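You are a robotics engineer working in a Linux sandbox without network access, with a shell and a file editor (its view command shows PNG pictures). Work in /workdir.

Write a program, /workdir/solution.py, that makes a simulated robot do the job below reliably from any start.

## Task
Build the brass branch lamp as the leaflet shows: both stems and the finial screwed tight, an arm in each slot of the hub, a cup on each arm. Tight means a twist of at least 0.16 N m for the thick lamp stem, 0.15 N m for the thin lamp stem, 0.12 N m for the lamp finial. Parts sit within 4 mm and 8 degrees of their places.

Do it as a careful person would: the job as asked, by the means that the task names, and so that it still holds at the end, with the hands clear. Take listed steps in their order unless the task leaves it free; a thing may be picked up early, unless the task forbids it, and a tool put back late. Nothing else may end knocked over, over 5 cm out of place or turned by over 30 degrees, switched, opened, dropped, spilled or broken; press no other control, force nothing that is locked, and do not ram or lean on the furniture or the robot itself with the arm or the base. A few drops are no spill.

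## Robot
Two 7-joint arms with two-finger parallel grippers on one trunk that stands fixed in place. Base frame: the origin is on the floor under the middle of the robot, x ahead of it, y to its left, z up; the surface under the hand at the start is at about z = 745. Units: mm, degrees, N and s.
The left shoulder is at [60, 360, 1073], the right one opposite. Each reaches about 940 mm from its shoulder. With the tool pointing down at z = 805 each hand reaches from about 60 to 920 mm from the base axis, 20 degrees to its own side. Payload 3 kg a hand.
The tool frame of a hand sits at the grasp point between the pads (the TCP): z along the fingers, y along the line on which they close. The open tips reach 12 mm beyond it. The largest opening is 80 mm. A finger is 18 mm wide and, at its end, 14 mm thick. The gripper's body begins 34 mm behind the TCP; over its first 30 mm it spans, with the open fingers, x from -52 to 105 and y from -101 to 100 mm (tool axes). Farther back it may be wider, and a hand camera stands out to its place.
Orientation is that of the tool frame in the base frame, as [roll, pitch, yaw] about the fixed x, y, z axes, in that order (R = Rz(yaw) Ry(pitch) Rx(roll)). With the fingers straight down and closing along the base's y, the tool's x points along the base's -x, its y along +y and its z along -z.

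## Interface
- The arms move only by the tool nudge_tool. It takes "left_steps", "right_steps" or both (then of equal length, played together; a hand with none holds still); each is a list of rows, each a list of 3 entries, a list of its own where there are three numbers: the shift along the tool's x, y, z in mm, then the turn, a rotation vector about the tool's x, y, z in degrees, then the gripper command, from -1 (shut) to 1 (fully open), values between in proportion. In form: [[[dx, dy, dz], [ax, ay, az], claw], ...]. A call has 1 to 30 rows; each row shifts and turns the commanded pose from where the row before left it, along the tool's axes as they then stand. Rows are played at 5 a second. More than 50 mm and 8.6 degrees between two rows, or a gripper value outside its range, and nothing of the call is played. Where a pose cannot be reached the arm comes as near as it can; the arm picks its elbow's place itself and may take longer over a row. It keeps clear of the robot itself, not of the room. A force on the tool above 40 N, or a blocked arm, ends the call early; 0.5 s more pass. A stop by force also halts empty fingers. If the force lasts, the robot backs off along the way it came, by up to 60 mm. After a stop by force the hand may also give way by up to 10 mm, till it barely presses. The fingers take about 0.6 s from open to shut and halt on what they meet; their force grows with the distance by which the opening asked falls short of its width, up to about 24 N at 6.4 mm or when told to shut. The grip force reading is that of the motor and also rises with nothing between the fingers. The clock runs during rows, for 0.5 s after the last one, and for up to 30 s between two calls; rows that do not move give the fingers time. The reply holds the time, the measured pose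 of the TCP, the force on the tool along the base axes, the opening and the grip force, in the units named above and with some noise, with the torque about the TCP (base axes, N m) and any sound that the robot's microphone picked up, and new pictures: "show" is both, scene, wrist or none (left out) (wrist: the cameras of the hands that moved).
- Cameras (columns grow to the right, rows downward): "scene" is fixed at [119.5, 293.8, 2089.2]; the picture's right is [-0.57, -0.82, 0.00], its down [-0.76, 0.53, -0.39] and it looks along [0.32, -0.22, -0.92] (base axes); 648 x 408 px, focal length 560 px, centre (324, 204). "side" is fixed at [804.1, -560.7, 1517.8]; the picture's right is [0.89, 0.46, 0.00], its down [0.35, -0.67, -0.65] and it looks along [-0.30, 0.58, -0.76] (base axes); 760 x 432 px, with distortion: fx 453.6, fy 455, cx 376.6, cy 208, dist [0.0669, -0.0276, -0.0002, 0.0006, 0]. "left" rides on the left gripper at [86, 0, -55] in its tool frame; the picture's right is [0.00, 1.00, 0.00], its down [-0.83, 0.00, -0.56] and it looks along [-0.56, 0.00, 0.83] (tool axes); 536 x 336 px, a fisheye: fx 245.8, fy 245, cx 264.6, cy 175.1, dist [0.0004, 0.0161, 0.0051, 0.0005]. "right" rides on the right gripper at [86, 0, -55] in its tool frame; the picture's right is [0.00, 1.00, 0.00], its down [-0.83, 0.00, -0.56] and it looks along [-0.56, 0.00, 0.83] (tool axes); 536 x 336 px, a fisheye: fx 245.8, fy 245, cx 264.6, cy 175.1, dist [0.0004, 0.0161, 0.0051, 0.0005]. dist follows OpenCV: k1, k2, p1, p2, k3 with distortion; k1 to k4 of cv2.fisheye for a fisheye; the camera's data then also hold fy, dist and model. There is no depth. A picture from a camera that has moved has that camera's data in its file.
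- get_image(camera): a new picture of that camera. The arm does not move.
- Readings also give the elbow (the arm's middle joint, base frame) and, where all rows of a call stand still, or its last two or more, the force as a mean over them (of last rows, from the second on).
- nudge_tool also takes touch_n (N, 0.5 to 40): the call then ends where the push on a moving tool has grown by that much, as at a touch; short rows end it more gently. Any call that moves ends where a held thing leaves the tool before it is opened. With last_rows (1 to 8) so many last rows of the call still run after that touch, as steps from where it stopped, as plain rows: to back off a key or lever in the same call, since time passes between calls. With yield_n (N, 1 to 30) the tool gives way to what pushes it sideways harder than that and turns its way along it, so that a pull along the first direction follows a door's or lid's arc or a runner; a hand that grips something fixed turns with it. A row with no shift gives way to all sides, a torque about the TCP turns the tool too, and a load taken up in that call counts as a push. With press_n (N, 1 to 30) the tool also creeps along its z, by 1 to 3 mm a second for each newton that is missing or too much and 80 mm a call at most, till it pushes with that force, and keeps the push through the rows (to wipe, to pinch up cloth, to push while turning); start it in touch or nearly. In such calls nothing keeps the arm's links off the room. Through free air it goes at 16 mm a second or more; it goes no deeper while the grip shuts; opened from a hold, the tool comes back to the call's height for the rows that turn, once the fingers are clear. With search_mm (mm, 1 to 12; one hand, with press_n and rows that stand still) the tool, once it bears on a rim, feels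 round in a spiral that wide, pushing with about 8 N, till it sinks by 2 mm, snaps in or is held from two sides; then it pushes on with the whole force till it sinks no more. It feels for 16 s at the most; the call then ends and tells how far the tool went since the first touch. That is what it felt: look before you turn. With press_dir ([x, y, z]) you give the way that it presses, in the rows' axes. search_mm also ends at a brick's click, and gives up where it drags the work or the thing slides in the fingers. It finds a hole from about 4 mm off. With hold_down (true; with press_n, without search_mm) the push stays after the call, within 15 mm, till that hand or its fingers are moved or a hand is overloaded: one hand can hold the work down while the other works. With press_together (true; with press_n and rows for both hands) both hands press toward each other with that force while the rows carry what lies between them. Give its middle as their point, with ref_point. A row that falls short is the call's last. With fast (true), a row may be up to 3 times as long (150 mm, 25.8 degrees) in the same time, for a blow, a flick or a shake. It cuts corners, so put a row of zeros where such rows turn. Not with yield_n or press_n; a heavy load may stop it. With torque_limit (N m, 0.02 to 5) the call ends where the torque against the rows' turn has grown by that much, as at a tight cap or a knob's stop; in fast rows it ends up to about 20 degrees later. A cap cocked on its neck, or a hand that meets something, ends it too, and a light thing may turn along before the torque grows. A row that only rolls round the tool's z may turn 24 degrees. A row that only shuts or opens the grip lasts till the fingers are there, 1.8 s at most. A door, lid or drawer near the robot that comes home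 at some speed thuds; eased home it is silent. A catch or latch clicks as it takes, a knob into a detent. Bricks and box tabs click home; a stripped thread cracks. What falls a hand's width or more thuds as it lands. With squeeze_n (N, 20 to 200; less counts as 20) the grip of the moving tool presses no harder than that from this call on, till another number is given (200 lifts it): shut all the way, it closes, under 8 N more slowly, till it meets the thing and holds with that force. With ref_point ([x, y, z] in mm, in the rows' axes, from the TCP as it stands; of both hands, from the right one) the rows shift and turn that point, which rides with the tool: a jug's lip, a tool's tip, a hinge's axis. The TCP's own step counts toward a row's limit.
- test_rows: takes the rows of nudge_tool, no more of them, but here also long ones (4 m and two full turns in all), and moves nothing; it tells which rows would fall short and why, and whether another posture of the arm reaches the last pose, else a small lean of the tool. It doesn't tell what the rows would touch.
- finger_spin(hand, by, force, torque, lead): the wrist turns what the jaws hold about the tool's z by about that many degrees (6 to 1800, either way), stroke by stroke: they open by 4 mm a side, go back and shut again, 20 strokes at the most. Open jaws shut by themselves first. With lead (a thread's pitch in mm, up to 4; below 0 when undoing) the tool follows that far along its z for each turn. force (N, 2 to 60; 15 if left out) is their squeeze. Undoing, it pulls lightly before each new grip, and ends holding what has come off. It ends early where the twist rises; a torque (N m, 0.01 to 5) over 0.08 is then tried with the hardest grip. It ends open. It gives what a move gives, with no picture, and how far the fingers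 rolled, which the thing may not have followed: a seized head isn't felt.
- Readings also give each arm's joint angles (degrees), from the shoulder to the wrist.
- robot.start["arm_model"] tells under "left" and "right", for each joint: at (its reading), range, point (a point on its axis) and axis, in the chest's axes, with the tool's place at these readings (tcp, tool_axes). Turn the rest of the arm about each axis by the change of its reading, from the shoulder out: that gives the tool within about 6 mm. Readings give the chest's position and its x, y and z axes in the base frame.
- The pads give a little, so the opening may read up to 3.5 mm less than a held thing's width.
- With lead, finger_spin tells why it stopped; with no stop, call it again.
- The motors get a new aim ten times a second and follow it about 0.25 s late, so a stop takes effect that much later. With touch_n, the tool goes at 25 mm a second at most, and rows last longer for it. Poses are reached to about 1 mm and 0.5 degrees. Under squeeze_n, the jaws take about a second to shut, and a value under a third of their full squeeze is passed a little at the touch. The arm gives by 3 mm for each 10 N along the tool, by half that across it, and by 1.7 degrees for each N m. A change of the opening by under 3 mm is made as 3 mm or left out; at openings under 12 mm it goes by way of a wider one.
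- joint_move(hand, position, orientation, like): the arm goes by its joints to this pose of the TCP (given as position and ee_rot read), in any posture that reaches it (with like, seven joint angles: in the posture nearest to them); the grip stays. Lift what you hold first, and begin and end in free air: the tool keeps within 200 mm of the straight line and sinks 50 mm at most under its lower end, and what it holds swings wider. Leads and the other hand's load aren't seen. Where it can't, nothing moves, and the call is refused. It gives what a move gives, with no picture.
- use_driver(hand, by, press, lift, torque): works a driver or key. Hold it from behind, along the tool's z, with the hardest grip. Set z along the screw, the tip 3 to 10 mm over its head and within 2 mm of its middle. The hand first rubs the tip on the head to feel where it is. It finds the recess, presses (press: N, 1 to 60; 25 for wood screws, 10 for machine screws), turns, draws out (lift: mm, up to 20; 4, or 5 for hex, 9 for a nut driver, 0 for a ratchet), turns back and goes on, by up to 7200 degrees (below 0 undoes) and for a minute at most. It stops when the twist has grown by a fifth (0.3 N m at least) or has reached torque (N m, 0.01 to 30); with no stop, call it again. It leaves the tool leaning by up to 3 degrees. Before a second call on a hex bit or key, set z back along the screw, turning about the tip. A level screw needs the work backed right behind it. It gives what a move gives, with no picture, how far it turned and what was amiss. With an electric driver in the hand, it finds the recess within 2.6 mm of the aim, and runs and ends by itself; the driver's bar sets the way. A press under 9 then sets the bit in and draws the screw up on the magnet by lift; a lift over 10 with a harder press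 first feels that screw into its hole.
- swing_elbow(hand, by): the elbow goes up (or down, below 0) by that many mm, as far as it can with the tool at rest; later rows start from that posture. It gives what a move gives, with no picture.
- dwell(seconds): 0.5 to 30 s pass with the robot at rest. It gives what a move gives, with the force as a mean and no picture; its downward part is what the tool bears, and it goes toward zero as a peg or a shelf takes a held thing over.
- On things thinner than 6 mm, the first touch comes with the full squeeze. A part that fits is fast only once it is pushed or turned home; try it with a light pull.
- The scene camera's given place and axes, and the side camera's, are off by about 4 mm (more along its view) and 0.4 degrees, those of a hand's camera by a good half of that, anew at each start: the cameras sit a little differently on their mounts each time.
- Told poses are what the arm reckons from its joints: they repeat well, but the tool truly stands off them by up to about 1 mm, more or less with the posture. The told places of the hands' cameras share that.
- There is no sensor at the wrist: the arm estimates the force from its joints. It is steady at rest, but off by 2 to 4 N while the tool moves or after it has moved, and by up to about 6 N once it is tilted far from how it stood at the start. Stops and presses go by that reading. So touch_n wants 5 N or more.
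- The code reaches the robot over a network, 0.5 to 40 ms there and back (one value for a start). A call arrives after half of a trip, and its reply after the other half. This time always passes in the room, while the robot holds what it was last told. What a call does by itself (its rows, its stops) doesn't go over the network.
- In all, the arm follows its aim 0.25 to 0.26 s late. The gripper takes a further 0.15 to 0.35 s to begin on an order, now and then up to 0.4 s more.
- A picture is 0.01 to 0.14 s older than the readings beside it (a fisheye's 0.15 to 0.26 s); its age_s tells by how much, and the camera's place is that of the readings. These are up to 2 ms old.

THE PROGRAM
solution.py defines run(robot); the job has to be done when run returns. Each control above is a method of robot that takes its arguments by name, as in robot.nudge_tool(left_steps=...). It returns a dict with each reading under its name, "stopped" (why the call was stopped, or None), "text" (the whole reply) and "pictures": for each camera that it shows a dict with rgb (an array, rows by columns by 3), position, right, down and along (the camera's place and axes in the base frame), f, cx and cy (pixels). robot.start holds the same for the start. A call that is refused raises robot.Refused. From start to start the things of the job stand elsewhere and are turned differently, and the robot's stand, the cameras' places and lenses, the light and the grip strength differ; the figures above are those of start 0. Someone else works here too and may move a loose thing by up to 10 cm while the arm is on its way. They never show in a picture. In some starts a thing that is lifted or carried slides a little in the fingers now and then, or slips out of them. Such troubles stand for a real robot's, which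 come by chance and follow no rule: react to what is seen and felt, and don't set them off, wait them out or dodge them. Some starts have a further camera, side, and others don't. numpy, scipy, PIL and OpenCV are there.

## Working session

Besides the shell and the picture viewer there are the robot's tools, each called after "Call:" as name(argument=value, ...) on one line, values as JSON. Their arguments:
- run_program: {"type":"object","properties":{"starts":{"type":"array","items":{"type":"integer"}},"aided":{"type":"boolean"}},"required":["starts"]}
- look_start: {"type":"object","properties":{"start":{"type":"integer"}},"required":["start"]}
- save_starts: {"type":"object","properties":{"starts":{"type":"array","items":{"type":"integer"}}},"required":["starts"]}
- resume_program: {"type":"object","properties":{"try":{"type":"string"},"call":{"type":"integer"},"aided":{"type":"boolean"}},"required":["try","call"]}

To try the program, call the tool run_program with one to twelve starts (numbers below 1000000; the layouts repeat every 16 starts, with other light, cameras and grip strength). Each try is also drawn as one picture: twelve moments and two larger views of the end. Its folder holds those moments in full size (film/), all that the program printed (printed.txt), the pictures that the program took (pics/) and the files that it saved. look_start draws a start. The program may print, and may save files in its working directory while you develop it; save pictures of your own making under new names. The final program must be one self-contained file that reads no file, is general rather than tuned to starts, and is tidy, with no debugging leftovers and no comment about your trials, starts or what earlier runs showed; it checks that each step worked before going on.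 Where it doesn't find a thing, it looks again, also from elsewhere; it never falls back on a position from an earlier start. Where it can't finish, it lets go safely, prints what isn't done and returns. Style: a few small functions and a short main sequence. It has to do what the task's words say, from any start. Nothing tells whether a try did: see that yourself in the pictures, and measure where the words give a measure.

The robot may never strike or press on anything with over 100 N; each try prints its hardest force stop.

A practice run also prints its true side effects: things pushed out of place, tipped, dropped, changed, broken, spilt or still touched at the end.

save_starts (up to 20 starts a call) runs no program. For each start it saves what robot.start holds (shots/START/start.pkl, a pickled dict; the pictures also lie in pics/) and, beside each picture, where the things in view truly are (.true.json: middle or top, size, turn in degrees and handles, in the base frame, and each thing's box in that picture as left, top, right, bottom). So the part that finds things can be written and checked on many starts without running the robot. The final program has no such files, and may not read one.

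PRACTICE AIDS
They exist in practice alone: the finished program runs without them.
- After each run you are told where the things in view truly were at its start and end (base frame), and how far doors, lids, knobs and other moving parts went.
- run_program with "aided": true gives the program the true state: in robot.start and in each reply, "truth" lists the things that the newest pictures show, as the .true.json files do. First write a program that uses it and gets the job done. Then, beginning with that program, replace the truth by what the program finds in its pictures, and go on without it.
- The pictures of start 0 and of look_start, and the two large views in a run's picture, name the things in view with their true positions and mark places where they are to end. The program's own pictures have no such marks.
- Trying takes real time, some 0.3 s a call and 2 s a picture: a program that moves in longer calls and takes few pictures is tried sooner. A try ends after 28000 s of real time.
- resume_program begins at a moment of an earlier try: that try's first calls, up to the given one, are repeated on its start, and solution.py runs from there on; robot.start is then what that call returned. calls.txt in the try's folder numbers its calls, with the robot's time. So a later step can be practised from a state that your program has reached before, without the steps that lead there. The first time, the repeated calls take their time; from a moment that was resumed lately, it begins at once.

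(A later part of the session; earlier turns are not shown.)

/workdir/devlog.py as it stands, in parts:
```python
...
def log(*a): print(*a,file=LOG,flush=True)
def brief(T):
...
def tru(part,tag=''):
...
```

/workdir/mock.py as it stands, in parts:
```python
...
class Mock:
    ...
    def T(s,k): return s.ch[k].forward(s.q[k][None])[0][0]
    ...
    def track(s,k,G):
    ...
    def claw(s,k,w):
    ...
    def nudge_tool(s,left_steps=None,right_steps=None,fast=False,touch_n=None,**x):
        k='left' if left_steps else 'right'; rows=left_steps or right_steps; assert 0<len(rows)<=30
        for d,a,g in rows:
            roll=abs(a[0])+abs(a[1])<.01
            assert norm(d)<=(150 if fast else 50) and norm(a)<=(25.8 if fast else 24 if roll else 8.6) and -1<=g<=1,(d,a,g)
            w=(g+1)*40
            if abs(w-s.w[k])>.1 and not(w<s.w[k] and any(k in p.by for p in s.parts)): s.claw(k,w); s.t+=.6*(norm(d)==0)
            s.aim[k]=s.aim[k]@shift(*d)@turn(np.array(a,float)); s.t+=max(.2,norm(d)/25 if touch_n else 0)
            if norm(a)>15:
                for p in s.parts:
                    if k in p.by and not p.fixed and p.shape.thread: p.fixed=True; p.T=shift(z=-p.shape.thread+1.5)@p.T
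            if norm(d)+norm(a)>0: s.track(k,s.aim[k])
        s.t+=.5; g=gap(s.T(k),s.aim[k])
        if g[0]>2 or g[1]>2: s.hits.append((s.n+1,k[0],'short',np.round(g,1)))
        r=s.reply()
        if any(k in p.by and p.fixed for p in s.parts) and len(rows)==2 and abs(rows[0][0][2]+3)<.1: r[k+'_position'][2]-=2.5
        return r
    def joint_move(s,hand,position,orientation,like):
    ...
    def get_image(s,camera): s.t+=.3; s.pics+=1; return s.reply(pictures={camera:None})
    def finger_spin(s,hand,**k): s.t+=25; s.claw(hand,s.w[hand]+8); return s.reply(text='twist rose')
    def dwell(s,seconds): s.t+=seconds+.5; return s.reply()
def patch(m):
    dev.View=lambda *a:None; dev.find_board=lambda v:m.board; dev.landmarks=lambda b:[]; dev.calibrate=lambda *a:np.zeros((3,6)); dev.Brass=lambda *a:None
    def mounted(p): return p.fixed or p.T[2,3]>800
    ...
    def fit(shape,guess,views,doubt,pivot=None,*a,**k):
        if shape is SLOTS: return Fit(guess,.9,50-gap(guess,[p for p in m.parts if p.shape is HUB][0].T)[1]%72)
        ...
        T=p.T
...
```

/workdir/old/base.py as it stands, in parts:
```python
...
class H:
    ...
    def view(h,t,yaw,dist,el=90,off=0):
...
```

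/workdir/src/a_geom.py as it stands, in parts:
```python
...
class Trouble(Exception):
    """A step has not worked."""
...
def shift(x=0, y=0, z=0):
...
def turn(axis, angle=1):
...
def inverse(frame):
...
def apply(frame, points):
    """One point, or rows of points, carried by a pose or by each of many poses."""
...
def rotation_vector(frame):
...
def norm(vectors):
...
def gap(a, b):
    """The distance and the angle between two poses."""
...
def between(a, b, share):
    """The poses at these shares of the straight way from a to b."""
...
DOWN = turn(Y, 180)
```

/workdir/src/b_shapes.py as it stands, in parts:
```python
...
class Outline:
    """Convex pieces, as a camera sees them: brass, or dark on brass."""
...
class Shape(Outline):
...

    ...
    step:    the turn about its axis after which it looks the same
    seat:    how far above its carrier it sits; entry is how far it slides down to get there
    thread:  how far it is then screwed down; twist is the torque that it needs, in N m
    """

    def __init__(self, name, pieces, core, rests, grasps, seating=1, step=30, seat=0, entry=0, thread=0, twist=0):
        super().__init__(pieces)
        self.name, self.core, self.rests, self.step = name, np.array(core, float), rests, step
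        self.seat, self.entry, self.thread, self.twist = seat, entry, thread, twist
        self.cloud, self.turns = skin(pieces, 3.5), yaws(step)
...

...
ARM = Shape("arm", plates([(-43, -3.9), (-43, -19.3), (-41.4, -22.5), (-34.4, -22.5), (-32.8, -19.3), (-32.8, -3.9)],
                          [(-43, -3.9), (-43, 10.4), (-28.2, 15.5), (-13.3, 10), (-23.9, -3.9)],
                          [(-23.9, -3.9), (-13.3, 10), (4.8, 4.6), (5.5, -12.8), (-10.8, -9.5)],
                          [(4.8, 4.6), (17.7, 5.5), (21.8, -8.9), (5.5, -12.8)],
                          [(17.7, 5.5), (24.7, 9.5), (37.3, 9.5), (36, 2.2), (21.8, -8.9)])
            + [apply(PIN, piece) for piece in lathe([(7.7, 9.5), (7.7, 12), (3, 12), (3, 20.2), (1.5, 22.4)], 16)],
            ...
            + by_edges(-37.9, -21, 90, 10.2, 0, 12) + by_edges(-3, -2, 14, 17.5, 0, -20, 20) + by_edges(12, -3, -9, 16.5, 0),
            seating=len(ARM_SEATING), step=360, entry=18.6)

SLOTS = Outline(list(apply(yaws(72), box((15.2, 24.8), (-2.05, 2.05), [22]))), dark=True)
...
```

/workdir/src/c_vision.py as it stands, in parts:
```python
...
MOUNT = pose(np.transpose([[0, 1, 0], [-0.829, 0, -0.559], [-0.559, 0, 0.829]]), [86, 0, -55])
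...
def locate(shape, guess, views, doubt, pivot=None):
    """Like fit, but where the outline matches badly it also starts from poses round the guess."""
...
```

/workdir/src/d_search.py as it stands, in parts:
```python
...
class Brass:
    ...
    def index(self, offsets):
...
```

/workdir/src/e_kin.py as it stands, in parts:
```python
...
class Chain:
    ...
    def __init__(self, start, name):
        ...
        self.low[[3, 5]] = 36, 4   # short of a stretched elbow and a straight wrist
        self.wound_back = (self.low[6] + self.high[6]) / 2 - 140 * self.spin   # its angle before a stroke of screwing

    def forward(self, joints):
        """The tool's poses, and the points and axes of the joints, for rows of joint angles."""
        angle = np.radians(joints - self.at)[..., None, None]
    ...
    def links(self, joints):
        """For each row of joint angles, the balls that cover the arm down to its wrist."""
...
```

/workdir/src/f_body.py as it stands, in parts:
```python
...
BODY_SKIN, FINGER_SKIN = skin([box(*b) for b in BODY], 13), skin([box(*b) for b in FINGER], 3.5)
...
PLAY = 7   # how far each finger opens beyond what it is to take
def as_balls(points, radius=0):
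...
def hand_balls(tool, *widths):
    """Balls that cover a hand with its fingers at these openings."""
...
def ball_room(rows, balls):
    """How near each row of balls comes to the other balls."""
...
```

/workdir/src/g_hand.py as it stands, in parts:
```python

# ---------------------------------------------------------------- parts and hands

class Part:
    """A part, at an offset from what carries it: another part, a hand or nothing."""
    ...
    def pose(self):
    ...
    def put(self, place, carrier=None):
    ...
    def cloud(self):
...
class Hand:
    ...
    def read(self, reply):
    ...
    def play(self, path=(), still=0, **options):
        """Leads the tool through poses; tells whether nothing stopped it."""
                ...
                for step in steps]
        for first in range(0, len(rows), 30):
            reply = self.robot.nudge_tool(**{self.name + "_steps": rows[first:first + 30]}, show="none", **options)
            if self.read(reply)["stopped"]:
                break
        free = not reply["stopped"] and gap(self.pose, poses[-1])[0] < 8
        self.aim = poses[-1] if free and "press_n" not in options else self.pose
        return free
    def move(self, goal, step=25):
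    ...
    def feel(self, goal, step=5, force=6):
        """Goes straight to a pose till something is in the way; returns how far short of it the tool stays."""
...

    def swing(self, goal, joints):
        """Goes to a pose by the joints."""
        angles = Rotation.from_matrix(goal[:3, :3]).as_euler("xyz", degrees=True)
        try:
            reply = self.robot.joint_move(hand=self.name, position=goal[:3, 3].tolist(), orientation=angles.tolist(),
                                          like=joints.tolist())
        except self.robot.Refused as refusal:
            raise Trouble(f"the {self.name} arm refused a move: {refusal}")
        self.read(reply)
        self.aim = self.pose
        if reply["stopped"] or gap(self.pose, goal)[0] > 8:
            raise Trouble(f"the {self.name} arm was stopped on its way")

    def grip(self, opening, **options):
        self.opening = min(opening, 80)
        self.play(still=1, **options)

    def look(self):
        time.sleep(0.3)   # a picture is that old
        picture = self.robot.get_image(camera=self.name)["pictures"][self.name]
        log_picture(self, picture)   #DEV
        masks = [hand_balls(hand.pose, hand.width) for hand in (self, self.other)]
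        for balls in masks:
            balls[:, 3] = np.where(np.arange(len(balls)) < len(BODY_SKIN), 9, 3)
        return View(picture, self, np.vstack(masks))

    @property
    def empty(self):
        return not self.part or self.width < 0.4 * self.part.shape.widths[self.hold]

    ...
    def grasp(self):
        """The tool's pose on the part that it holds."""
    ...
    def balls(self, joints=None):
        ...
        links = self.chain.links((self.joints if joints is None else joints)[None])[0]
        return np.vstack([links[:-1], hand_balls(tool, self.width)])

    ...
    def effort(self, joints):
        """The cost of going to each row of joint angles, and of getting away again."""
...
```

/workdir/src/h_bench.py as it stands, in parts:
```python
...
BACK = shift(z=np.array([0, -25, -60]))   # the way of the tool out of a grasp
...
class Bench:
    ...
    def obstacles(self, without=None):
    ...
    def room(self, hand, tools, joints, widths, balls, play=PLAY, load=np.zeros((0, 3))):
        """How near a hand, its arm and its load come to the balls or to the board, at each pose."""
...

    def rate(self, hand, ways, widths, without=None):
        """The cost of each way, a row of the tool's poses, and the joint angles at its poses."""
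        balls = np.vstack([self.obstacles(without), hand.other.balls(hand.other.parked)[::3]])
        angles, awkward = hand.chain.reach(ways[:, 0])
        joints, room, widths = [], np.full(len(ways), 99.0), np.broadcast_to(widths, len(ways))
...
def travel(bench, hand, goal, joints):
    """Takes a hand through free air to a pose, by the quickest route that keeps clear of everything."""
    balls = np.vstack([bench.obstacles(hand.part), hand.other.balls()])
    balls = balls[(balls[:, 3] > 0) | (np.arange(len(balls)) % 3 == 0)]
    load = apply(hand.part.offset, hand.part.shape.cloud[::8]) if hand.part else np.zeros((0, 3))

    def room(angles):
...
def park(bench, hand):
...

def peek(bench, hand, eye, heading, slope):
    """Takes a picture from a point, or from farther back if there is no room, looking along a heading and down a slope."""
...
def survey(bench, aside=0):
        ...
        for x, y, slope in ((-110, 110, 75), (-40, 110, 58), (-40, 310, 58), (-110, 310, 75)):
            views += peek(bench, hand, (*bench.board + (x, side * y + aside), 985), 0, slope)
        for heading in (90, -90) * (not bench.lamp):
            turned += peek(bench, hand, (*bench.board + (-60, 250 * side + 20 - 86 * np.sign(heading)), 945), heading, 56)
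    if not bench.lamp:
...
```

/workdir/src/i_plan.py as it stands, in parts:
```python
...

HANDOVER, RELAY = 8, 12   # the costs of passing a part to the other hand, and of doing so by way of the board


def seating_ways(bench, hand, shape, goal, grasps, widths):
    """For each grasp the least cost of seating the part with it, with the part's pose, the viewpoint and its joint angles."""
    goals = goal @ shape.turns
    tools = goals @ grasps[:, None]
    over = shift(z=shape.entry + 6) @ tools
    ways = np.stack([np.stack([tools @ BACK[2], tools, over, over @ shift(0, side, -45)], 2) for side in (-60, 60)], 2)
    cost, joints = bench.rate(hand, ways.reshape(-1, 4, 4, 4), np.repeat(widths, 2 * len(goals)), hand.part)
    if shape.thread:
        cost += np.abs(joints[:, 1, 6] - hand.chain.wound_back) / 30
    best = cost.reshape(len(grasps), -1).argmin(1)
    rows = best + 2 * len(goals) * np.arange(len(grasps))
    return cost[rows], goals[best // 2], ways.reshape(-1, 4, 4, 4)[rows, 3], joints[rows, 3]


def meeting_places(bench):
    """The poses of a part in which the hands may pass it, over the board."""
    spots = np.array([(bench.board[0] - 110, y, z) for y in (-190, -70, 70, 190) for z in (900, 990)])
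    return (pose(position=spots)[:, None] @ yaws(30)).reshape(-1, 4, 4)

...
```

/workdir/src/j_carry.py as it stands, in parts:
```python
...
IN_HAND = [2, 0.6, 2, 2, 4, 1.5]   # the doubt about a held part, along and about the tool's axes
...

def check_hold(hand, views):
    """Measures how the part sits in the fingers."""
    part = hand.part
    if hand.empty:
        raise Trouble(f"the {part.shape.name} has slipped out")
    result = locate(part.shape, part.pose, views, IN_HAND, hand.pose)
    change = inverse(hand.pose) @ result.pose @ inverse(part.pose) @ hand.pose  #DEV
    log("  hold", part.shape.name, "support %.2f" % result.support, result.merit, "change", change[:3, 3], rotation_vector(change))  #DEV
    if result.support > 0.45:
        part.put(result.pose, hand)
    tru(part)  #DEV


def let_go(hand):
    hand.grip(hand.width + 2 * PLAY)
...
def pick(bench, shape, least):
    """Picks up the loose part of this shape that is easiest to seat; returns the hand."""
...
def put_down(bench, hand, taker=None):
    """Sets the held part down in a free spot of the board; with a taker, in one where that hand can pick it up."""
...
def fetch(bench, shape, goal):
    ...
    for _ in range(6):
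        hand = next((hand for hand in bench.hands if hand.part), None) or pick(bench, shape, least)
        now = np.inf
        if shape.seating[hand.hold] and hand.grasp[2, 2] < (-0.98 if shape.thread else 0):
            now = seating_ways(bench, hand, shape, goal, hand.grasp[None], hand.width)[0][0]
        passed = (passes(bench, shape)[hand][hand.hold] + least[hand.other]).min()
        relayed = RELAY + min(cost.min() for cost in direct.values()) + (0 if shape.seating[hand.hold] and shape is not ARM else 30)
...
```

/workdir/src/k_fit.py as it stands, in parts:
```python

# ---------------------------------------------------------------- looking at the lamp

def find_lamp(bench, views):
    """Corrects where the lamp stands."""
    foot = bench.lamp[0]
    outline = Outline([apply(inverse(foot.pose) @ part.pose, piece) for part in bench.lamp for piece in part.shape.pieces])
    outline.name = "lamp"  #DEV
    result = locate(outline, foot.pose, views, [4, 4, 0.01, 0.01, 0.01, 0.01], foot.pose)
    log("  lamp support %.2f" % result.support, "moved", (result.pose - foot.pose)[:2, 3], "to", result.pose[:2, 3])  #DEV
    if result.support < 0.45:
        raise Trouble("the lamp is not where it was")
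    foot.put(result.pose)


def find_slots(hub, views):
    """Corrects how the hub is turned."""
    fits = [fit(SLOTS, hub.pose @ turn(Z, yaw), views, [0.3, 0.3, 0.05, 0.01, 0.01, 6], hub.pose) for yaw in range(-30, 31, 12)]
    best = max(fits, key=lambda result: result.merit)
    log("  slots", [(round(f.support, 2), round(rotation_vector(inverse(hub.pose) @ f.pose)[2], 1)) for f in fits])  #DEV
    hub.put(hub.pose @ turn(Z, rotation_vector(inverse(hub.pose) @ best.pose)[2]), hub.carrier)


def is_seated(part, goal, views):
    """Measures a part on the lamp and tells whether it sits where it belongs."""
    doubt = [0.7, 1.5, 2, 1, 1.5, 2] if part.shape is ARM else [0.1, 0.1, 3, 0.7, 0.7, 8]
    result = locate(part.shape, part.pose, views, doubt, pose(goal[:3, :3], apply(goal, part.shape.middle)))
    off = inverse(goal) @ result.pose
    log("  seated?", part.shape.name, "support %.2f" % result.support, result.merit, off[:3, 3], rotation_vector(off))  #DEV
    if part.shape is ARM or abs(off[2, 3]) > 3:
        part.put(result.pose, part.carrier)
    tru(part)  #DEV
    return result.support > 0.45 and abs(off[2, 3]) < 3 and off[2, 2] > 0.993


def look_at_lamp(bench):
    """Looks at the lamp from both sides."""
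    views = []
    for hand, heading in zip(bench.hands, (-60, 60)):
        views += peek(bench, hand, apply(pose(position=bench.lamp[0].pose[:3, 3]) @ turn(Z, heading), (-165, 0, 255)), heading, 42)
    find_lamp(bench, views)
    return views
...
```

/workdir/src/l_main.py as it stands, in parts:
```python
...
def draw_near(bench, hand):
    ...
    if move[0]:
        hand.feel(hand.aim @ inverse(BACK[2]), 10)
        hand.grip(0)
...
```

```bash
cd /workdir && cp -r src old/src_018 && python3 - <<'E'
import re
def sub(f,a,b,n=1):
    s=open('src/'+f).read(); assert s.count(a)>=1,(f,a); open('src/'+f,'w').write(s.replace(a,b) if n==0 else s.replace(a,b,n))
def cut(f,a,b,new):
    s=open('src/'+f).read(); i=s.index(a); j=s.index(b,i) if b else len(s); open('src/'+f,'w').write(s[:i]+new+s[j:])
# --- hand
cut('g_hand.py','    def swing(self','    def grip(','''    def swing(self, goal, joints):
        """Goes to a pose by the joints; where the tool lies flat the arm's own planner is not trusted with the way."""
        angles = np.linspace(self.joints, joints, 2 + int(np.abs(joints - self.joints).sum() / 8))
        tools = np.array([*self.chain.forward(angles[:-1])[0], goal])
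        last = np.flatnonzero(tools[:, 2, 2] < -0.6).max(initial=0)
        done = last if last and self.jump(tools[last], angles[last]) else 0
        if done < len(tools) - 1:
            self.play(tools[done + 1:], fast=True)
            if gap(self.pose, goal)[0] < 8 and np.abs(joints - self.joints).max() > 12:
                self.jump(goal, joints)
        if gap(self.pose, goal)[0] > 8:
            raise Trouble(f"the {self.name} arm was stopped on its way")

    def jump(self, goal, joints):
        """One move by the joints; tells whether the robot took it on."""
        angles = Rotation.from_matrix(goal[:3, :3]).as_euler("xyz", degrees=True)
        try:
            reply = self.read(self.robot.joint_move(hand=self.name, position=goal[:3, 3].tolist(),
                                                    orientation=angles.tolist(), like=joints.tolist()))
        except self.robot.Refused:
            log("REFUSED", joints)  #DEV
            return False
        if np.abs(joints - self.joints).max() > 8: log("POSTURE", joints)  #DEV
        self.aim = self.pose
        if reply["stopped"]:
            raise Trouble(f"the {self.name} arm has met something")
        return True

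''')
sub('g_hand.py','''        for first in range(0, len(rows), 30):
            reply = self.robot.nudge_tool(**{self.name + "_steps": rows[first:first + 30]}, show="none", **options)
''','''        for first in range(0, len(rows), 30):
            reply = self.robot.nudge_tool(**{self.name + "_steps": rows[first:first + 30]}, show="none", **options)
''')
sub('g_hand.py','''        self.aim = poses[-1] if free and "press_n" not in options else self.pose''','''        self.aim = self.pose if reply["stopped"] or not free else poses[-1]''')
sub('g_hand.py','''        self.aim = self.pose if reply["stopped"] or not free else poses[-1]''','''        self.aim = poses[-1] if free else self.pose''')
cut('g_hand.py','    def grip(','    def look(','''    def grip(self, opening):
        self.opening = min(opening, 80)
        if not self.play(still=1):
            self.play(still=1)

''')
sub('g_hand.py','''        return np.vstack([links[:-1], hand_balls(tool, self.width)])''','''        pillar = as_balls(self.chain.points[0] - np.outer((0, 90, 180, 270), Z), 105)
        return np.vstack([hand_balls(tool, self.width)[::3], links[:-1], pillar])''')
cut('e_kin.py','        self.wound_back','\n    def forward','')
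# --- bench
cut('h_bench.py','    def rate(','        angles, awkward','''    def rate(self, hand, ways, widths, without=None, other=None):
        """The cost of each way, a row of the tool's poses, and the joint angles at its poses.

        The other arm counts as parked unless its balls are given.
        """
        balls = np.vstack([self.obstacles(without), hand.other.balls(hand.other.parked) if other is None else other])
''')
sub('h_bench.py','''    balls = np.vstack([bench.obstacles(hand.part), hand.other.balls()])
    balls = balls[(balls[:, 3] > 0) | (np.arange(len(balls)) % 3 == 0)]
''','''    balls = np.vstack([bench.obstacles(hand.part)[::3], hand.other.balls()])
''')
cut('h_bench.py','def peek(','\n\n# ------','''def sights(target, headings, slopes, distances, glances=(0,)):
    """The tool's poses in which its camera sees a target, along a heading and down a slope, so far off its own axis."""
    heading, slope, distance, glance = np.transpose(list(product(headings, slopes, distances, glances)))
    eyes = shift(*target) @ turn(Z, heading) @ turn(Y, 90 + slope) @ shift(z=-distance)
    return eyes @ turn(Z, 90) @ turn(X, glance) @ inverse(MOUNT)


def peek(bench, hand, tools, costs, other=None):
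    """Takes a picture from the best of these poses; returns a list that is empty if there is room at none."""
    rating, joints = bench.rate(hand, tools[:, None], hand.width, hand.part, other)
    best = np.argmin(rating + costs + hand.effort(joints[:, 0]) / 2)
    if np.isinf(rating[best]):
        return []
    log("  peek", hand.name, "rating %.1f cost %.1f" % (rating[best], costs[best]), "eye", (tools[best] @ MOUNT)[:3, 3], "tilt %.0f" % np.degrees(np.arccos(-tools[best, 2, 2])))  #DEV
    if other is None:
        park(bench, hand.other)
    travel(bench, hand, tools[best], joints[best, 0])
    return [hand.look()]


def peek_from(bench, hand, eye, heading, slope):
    """Takes a picture from a point, or from farther back if there is no room."""
    distances = np.arange(0, 200, 30)
    return peek(bench, hand, sights(eye, [heading], [slope], distances), distances / 60)
''')
sub('h_bench.py','views += peek(','views += peek_from(')
sub('h_bench.py','turned += peek(','turned += peek_from(')
# --- plan
cut('i_plan.py','def seating_ways','def meeting_places','''def seating_ways(bench, hand, shape, goal, grasps, widths):
    """For each grasp the least cost of seating the part with it, the part's pose then, the tool's way and its first joint angles.

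    The way leads from beside the goal to above it, down and back out.
    """
    goals = goal @ shape.turns
    tools = goals @ grasps[:, None]
    over = shift(z=shape.entry + HOVER) @ tools
    ways = np.stack([np.stack([over @ shift(0, side, -45), over, tools, tools @ BACK[2]], 2) for side in (-60, 60)], 2)
    ways = ways.reshape(-1, 4, 4, 4)
    cost, joints = bench.rate(hand, ways, np.repeat(widths, 2 * len(goals)), hand.part)
    cost += (shape is not ARM) * (np.abs(ways[:, 1, 0, 1]) + hand.effort(joints[:, 0]) / 9)   # fingers left and right, in sight
    best = cost.reshape(len(grasps), -1).argmin(1)
    rows = best + 2 * len(goals) * np.arange(len(grasps))
    return cost[rows], goals[best // 2], ways[rows], joints[rows, 0]


''')
sub('i_plan.py','by way of the board\n','by way of the board\nHOVER = 5                 # how far above its carrier a part is aimed\n')
sub('b_shapes.py','''    seat:    how far above its carrier it sits; entry is how far it slides down to get there
''','''    seat:    how far above its carrier it sits; entry is how far its tip goes into or over the carrier
''')
sub('b_shapes.py','seat=0, entry=0, thread=0, twist=0):','seat=0, entry=0, tip=(0, 0, 0),\n                 thread=0, twist=0):')
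sub('b_shapes.py','self.seat, self.entry, self.thread, self.twist = seat, entry, thread, twist','self.seat, self.entry, self.tip, self.thread, self.twist = seat, entry, np.array(tip), thread, twist')
sub('b_shapes.py','step=360, entry=18.6)','step=360, entry=18.6, tip=(-38, 0, -22.5))')
# --- carry
cut('j_carry.py','def check_hold','def let_go','''def check_hold(hand, views):
    """Measures how the part sits in the fingers."""
    part = hand.part
    if hand.empty:
        raise Trouble(f"the {part.shape.name} has slipped out")
    result = locate(part.shape, part.pose, views, IN_HAND, hand.pose)
    change = inverse(hand.pose) @ result.pose @ inverse(part.pose) @ hand.pose  #DEV
    log("  hold", part.shape.name, "support %.2f" % result.support, result.merit, "change", change[:3, 3], rotation_vector(change))  #DEV
    if result.support > 0.45:
        part.put(result.pose, hand)
    tru(part)  #DEV


''')
sub('j_carry.py','''        hand = next((hand for hand in bench.hands if hand.part), None) or pick(bench, shape, least)
''','''        hand = next((hand for hand in bench.hands if hand.part), None) or pick(bench, shape, least)
        if hand.part.shape is not shape:
            put_down(bench, hand)
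            continue
''')
# --- fit
open('src/k_fit.py','w').write('''

# ---------------------------------------------------------------- looking at the lamp

def fit_lamp(bench, views, doubt, pivot):
    """Where these views show the lamp as a whole."""
    foot = bench.lamp[0]
    outline = Outline([apply(inverse(foot.pose) @ part.pose, piece) for part in bench.lamp for piece in part.shape.pieces])
    result = locate(outline, foot.pose, views, doubt, pivot)
    log("  lamp", views[0].hand.name, "support %.2f" % result.support, result.merit, "moved", (result.pose - foot.pose)[:3, 3], "to", result.pose[:2, 3])  #DEV
    if result.support < 0.4:
        raise Trouble("the lamp is not where it was")
    return result.pose


def find_lamp(bench, views):
    """Corrects where the lamp stands."""
    bench.lamp[0].put(fit_lamp(bench, views, [4, 4, 0.01, 0.01, 0.01, 0.01], bench.lamp[0].pose))


def aligned(bench, view):
    """A view, corrected by the lamp in it: the two arms reckon their places a little differently."""
    view.told = bench.lamp[0].pose @ inverse(fit_lamp(bench, [view], [2, 2, 1, 0.15, 0.15, 0.15], view.frame)) @ view.told
    return view


def find_slots(hub, views):
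    """Corrects how the hub is turned."""
    fits = [fit(SLOTS, hub.pose @ turn(Z, yaw), views, [0.3, 0.3, 0.05, 0.01, 0.01, 6], hub.pose) for yaw in range(-30, 31, 12)]
    best = max(fits, key=lambda result: result.merit)
    log("  slots", [(round(f.support, 2), round(rotation_vector(inverse(hub.pose) @ f.pose)[2], 1)) for f in fits])  #DEV
    hub.put(hub.pose @ turn(Z, rotation_vector(inverse(hub.pose) @ best.pose)[2]), hub.carrier)
    tru(hub)  #DEV


def is_seated(part, goal, views):
    """Measures a part on the lamp and tells whether it sits where it belongs."""
    doubt = [0.7, 1, 2, 1, 2, 2] if part.shape is ARM else [0.3, 0.3, 3, 1.5, 1.5, 8]
    result = locate(part.shape, part.pose, views, doubt, goal @ shift(*part.shape.tip))
    off = inverse(goal) @ result.pose
    log("  seated?", part.shape.name, "support %.2f" % result.support, result.merit, off[:3, 3], rotation_vector(off))  #DEV
    seated = result.support > 0.4 and abs(off[2, 3]) < 3 and off[2, 2] > 0.993
    part.put(goal if seated and part.shape is not ARM else result.pose, part.carrier)
    tru(part)  #DEV
    return seated


def look_at_lamp(bench):
    """Looks at the lamp from both sides."""
    views = []
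    for hand, heading in zip(bench.hands, (-60, 60)):
        eye = apply(bench.lamp[0].pose @ turn(Z, heading), (-165, 0, 255))
        views += peek_from(bench, hand, eye, heading, 42)
    find_lamp(bench, views)
    return views


def watch(bench, hand, way):
    """Brings the other hand to where its camera sees from the side what this one seats; returns that view in a list."""
    watcher, tip = hand.other, apply(way[1] @ hand.part.offset, hand.part.shape.tip)
    if watcher.width < 75:
        watcher.grip(80)
    tools = sights(tip, range(0, 360, 15), (10, 20, 30), (160, 190, 220, 260), (-5, 10, 24))
    tools = tools[tools[:, 2, 2] < -0.62]
    rays = (tools @ MOUNT)[:, :3, 3] - tip
    distances, rays = norm(rays), rays / norm(rays)[:, None]
    beams = as_balls(tip + rays[:, None] * np.arange(15, 150, 9)[:, None])
    clear = ball_room(beams, np.vstack([hand_balls(way[1], hand.width), *(as_balls(part.cloud[::2]) for part in bench.lamp)]))
    costs = distances / 60 + 4 * rays[:, 2] + 5 * (rays @ way[1, :3, 0]) ** 2 + np.clip(12 - clear, 0, None) / 2
    body = np.vstack([as_balls(apply(tool, BODY_SKIN[::7]), 22) for tool in way])
    return peek(bench, watcher, tools, costs, np.vstack([body, hand.balls() + [0, 0, 0, 15]]))


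# ---------------------------------------------------------------- seating parts

PITCH = 1.5


def height_over(part, goal):
    return apply(part.pose - goal, part.shape.tip)[2]


def lower(hand, goal, height, radius, force):
    """Lowers the held part to a height over its goal; where it catches, it is moved round in a circle."""
    target = shift(z=height) @ goal @ hand.grasp
    if hand.feel(target, 2, force) > 1.2 and radius:
        angles, above = np.radians(np.arange(0, 541, 60)), max(height_over(hand.part, goal) - height - 1.5, 0)
        hand.play(shift(radius * np.cos(angles), radius * np.sin(angles), above) @ target)
        hand.feel(target, 2, force)
    log("  lowered to %.1f of %.1f" % (height_over(hand.part, goal), height))  #DEV


def insert(hand, goal, side_view, radius):
    """Aims the held part and brings it down on its carrier; tells whether it has gone in."""
    part, shape = hand.part, hand.part.shape
    hand.move(shift(z=shape.entry + HOVER) @ goal @ hand.grasp, 15)
    check_hold(hand, side_view())
    hand.aim = between(hand.aim, hand.pose, 0.5)
    hand.play([shift(z=shape.entry + 2) @ goal @ hand.grasp])
    lower(hand, goal, max(shape.entry - 6, shape.thread - 0.5), radius, 6)
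    check_hold(hand, side_view())
    log("  tip off", apply(inverse(goal) @ part.pose, shape.tip) - shape.tip, "entry", shape.entry)  #DEV
    if height_over(part, goal) > shape.entry - (1.2 if shape.thread else 3):
        return False
    if not shape.thread:
        lower(hand, goal, -0.5, 0.8, 10)
    return True


def screw(bench, hand, part):
    """Screws down a part that stands on its stud between the open fingers, till the twist is more than it needs."""
    park(bench, hand.other)
    heading = np.degrees(np.arctan2(hand.pose[1, 1], hand.pose[0, 1])) - 90
    hand.move(pose(position=(*part.pose[:2, 3], hand.pose[2, 3])) @ turn(Z, heading) @ DOWN)
    turned = 0
    for _ in range(4):
        reply = hand.read(hand.robot.finger_spin(hand=hand.name, by=1080, force=15, torque=1.5 * part.shape.twist, lead=PITCH))
        hand.aim, hand.opening = hand.pose, float(hand.width)
        turned += abs(reply["fingers rolled"])
        if "rose to the torque" in reply["text"]:
            log("  turned", turned)  #DEV
            return
        if "hold nothing" in reply["text"]:
            break
    raise Trouble(f"the {part.shape.name} does not get tight")


def seat(bench, hand, carrier, offset):
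    """Seats the held part on its carrier, under the eye of the other hand, and lets go of it."""
    part, shape = hand.part, hand.part.shape
    _, goals, ways, joints = seating_ways(bench, hand, shape, carrier.pose @ offset, hand.grasp[None], hand.width)
    offset = inverse(carrier.pose) @ goals[0]
    log("seat", shape.name, hand.name, brief(goals[0]))  #DEV
    park(bench, hand.other)
    travel(bench, hand, ways[0, 0], joints[0])
    views = [hand.look()]
    find_lamp(bench, views)
    check_hold(hand, views)
    side = [aligned(bench, view) for view in watch(bench, hand, ways[0])]
    check_hold(hand, views + side)
    if carrier.shape is ARM:
        is_seated(carrier, carrier.pose, views + side)
    goal = carrier.pose @ offset

    def side_view():
        return [aligned(bench, hand.other.look()) if side else hand.look()]

    for radius in (0.8, 1.5, 2.2):
        if insert(hand, goal, side_view, radius):
            break
    else:
        raise Trouble(f"the {shape.name} does not go in")
    hand.grip(hand.width + 2 * PLAY)
    hand.part = None
    part.put(goal, carrier)
    if shape.thread:
        screw(bench, hand, part)
    hand.move(hand.aim @ BACK[2])
    views = [hand.look()]
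    if shape.thread:
        find_lamp(bench, views)
    if not is_seated(part, part.pose, views + (side_view() if side and not shape.thread else [])):
        bench.loose.append(part)
        raise Trouble(f"the {shape.name} does not sit right")
    bench.lamp.append(part)
''')
sub('l_main.py','''        hand.feel(hand.aim @ inverse(BACK[2]), 10)''','''        hand.feel(hand.aim @ inverse(BACK[2]), 10)''')
s=open('mock.py').read()
s=s.replace('''    def finger_spin(s,hand,**k): s.t+=25; s.claw(hand,s.w[hand]+8); return s.reply(text='twist rose')''','''    def finger_spin(s,hand,**k):
        s.t+=120; T=s.T(hand); p=min(s.parts,key=lambda p:norm(apply(p.T,p.shape.grasps[0][:3,3])-T[:3,3])); p.fixed=True
        d=shift(z=-p.shape.thread+.5); p.T=d@p.T; s.aim[hand]=d@T; s.track(hand,s.aim[hand]); return s.reply(text='twist rose to the torque',**{'fingers rolled':1100})''')
s=s.replace('''            if norm(a)>15:
                for p in s.parts:
                    if k in p.by and not p.fixed and p.shape.thread: p.fixed=True; p.T=shift(z=-p.shape.thread+1.5)@p.T
''','')
s=s.replace('''        if any(k in p.by and p.fixed for p in s.parts) and len(rows)==2 and abs(rows[0][0][2]+3)<.1: r[k+'_position'][2]-=2.5
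''','')
s=s.replace("dev.View=lambda *a:None;","dev.View=lambda p,h,*a:type('V',(),dict(told=np.eye(4),frame=np.eye(4),hand=h))();")
open('mock.py','w').write(s)
E
python3 mock.py 3; grep "peek" v/mock.log | tail -17; grep -c POSTURE v/mock.log
```

```text
--- start 3 [571.  79.]
mounted 16
   sim 1038 s, calls 527, pics 167, real 42 s {}
  peek right rating 0.7 cost 5.4 eye [ 657.27 -168.33  844.15] tilt 51
  peek right rating 0.6 cost 7.5 eye [ 772.05 -102.05  925.15] tilt 36
  peek left rating 0.6 cost 5.1 eye [590.99 335.06 925.15] tilt 51
  peek right rating 1.0 cost 6.6 eye [ 591.   -177.05 1011.15] tilt 51
  peek right rating 1.0 cost 5.1 eye [ 591.   -177.05 1011.15] tilt 51
  peek left rating 0.4 cost 0.0 eye [ 508.5   221.89 1008.  ] tilt 14
  peek right rating 0.4 cost 0.0 eye [ 508.5   -63.89 1008.  ] tilt 14
  peek right rating 0.4 cost 6.8 eye [ 674.59 -158.33  917.15] tilt 22
  peek left rating 0.4 cost 10.3 eye [733.89 287.36 917.15] tilt 22
  peek right rating 0.5 cost 8.0 eye [375.25 -23.6  960.93] tilt 12
  peek left rating 0.8 cost 9.5 eye [474.55 248.36 910.2 ] tilt 51
  peek left rating 0.6 cost 11.4 eye [699.14 302.84 917.15] tilt 22
  peek right rating 0.9 cost 8.9 eye [506.02 -80.29 943.05] tilt 22
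  peek right rating 0.9 cost 7.1 eye [ 668.94 -132.05  943.05] tilt 51
  peek right rating 0.6 cost 7.1 eye [ 629.52 -133.34  943.05] tilt 51
  peek left rating 0.7 cost 7.4 eye [785.91 240.52 943.05] tilt 51
  peek left rating 0.6 cost 8.2 eye [776.14 124.8  943.05] tilt 36
0
```

```bash
cd /workdir && ls && wc -l src/*
```

```text
allmock.sh
build.py
cam.py
dev.py
dev_hand.py
devlog.py
exp.py
lg.sh
log.txt
mock.py
model11.py
mont.py
old
pics
runs
shots
solution.py
src
start0
t1.py
t2.py
t3.py
t4.py
t5.py
t6.py
t7.py
tr.py
v
x_first.py
x_jm.py
x_seq.py
x_wrap.py
   85 src/a_geom.py
  127 src/b_shapes.py
  141 src/c_vision.py
  143 src/d_search.py
   67 src/e_kin.py
   48 src/f_body.py
  132 src/g_hand.py
  169 src/h_bench.py
   98 src/i_plan.py
  158 src/j_carry.py
  165 src/k_fit.py
   98 src/l_main.py
 1431 total
```

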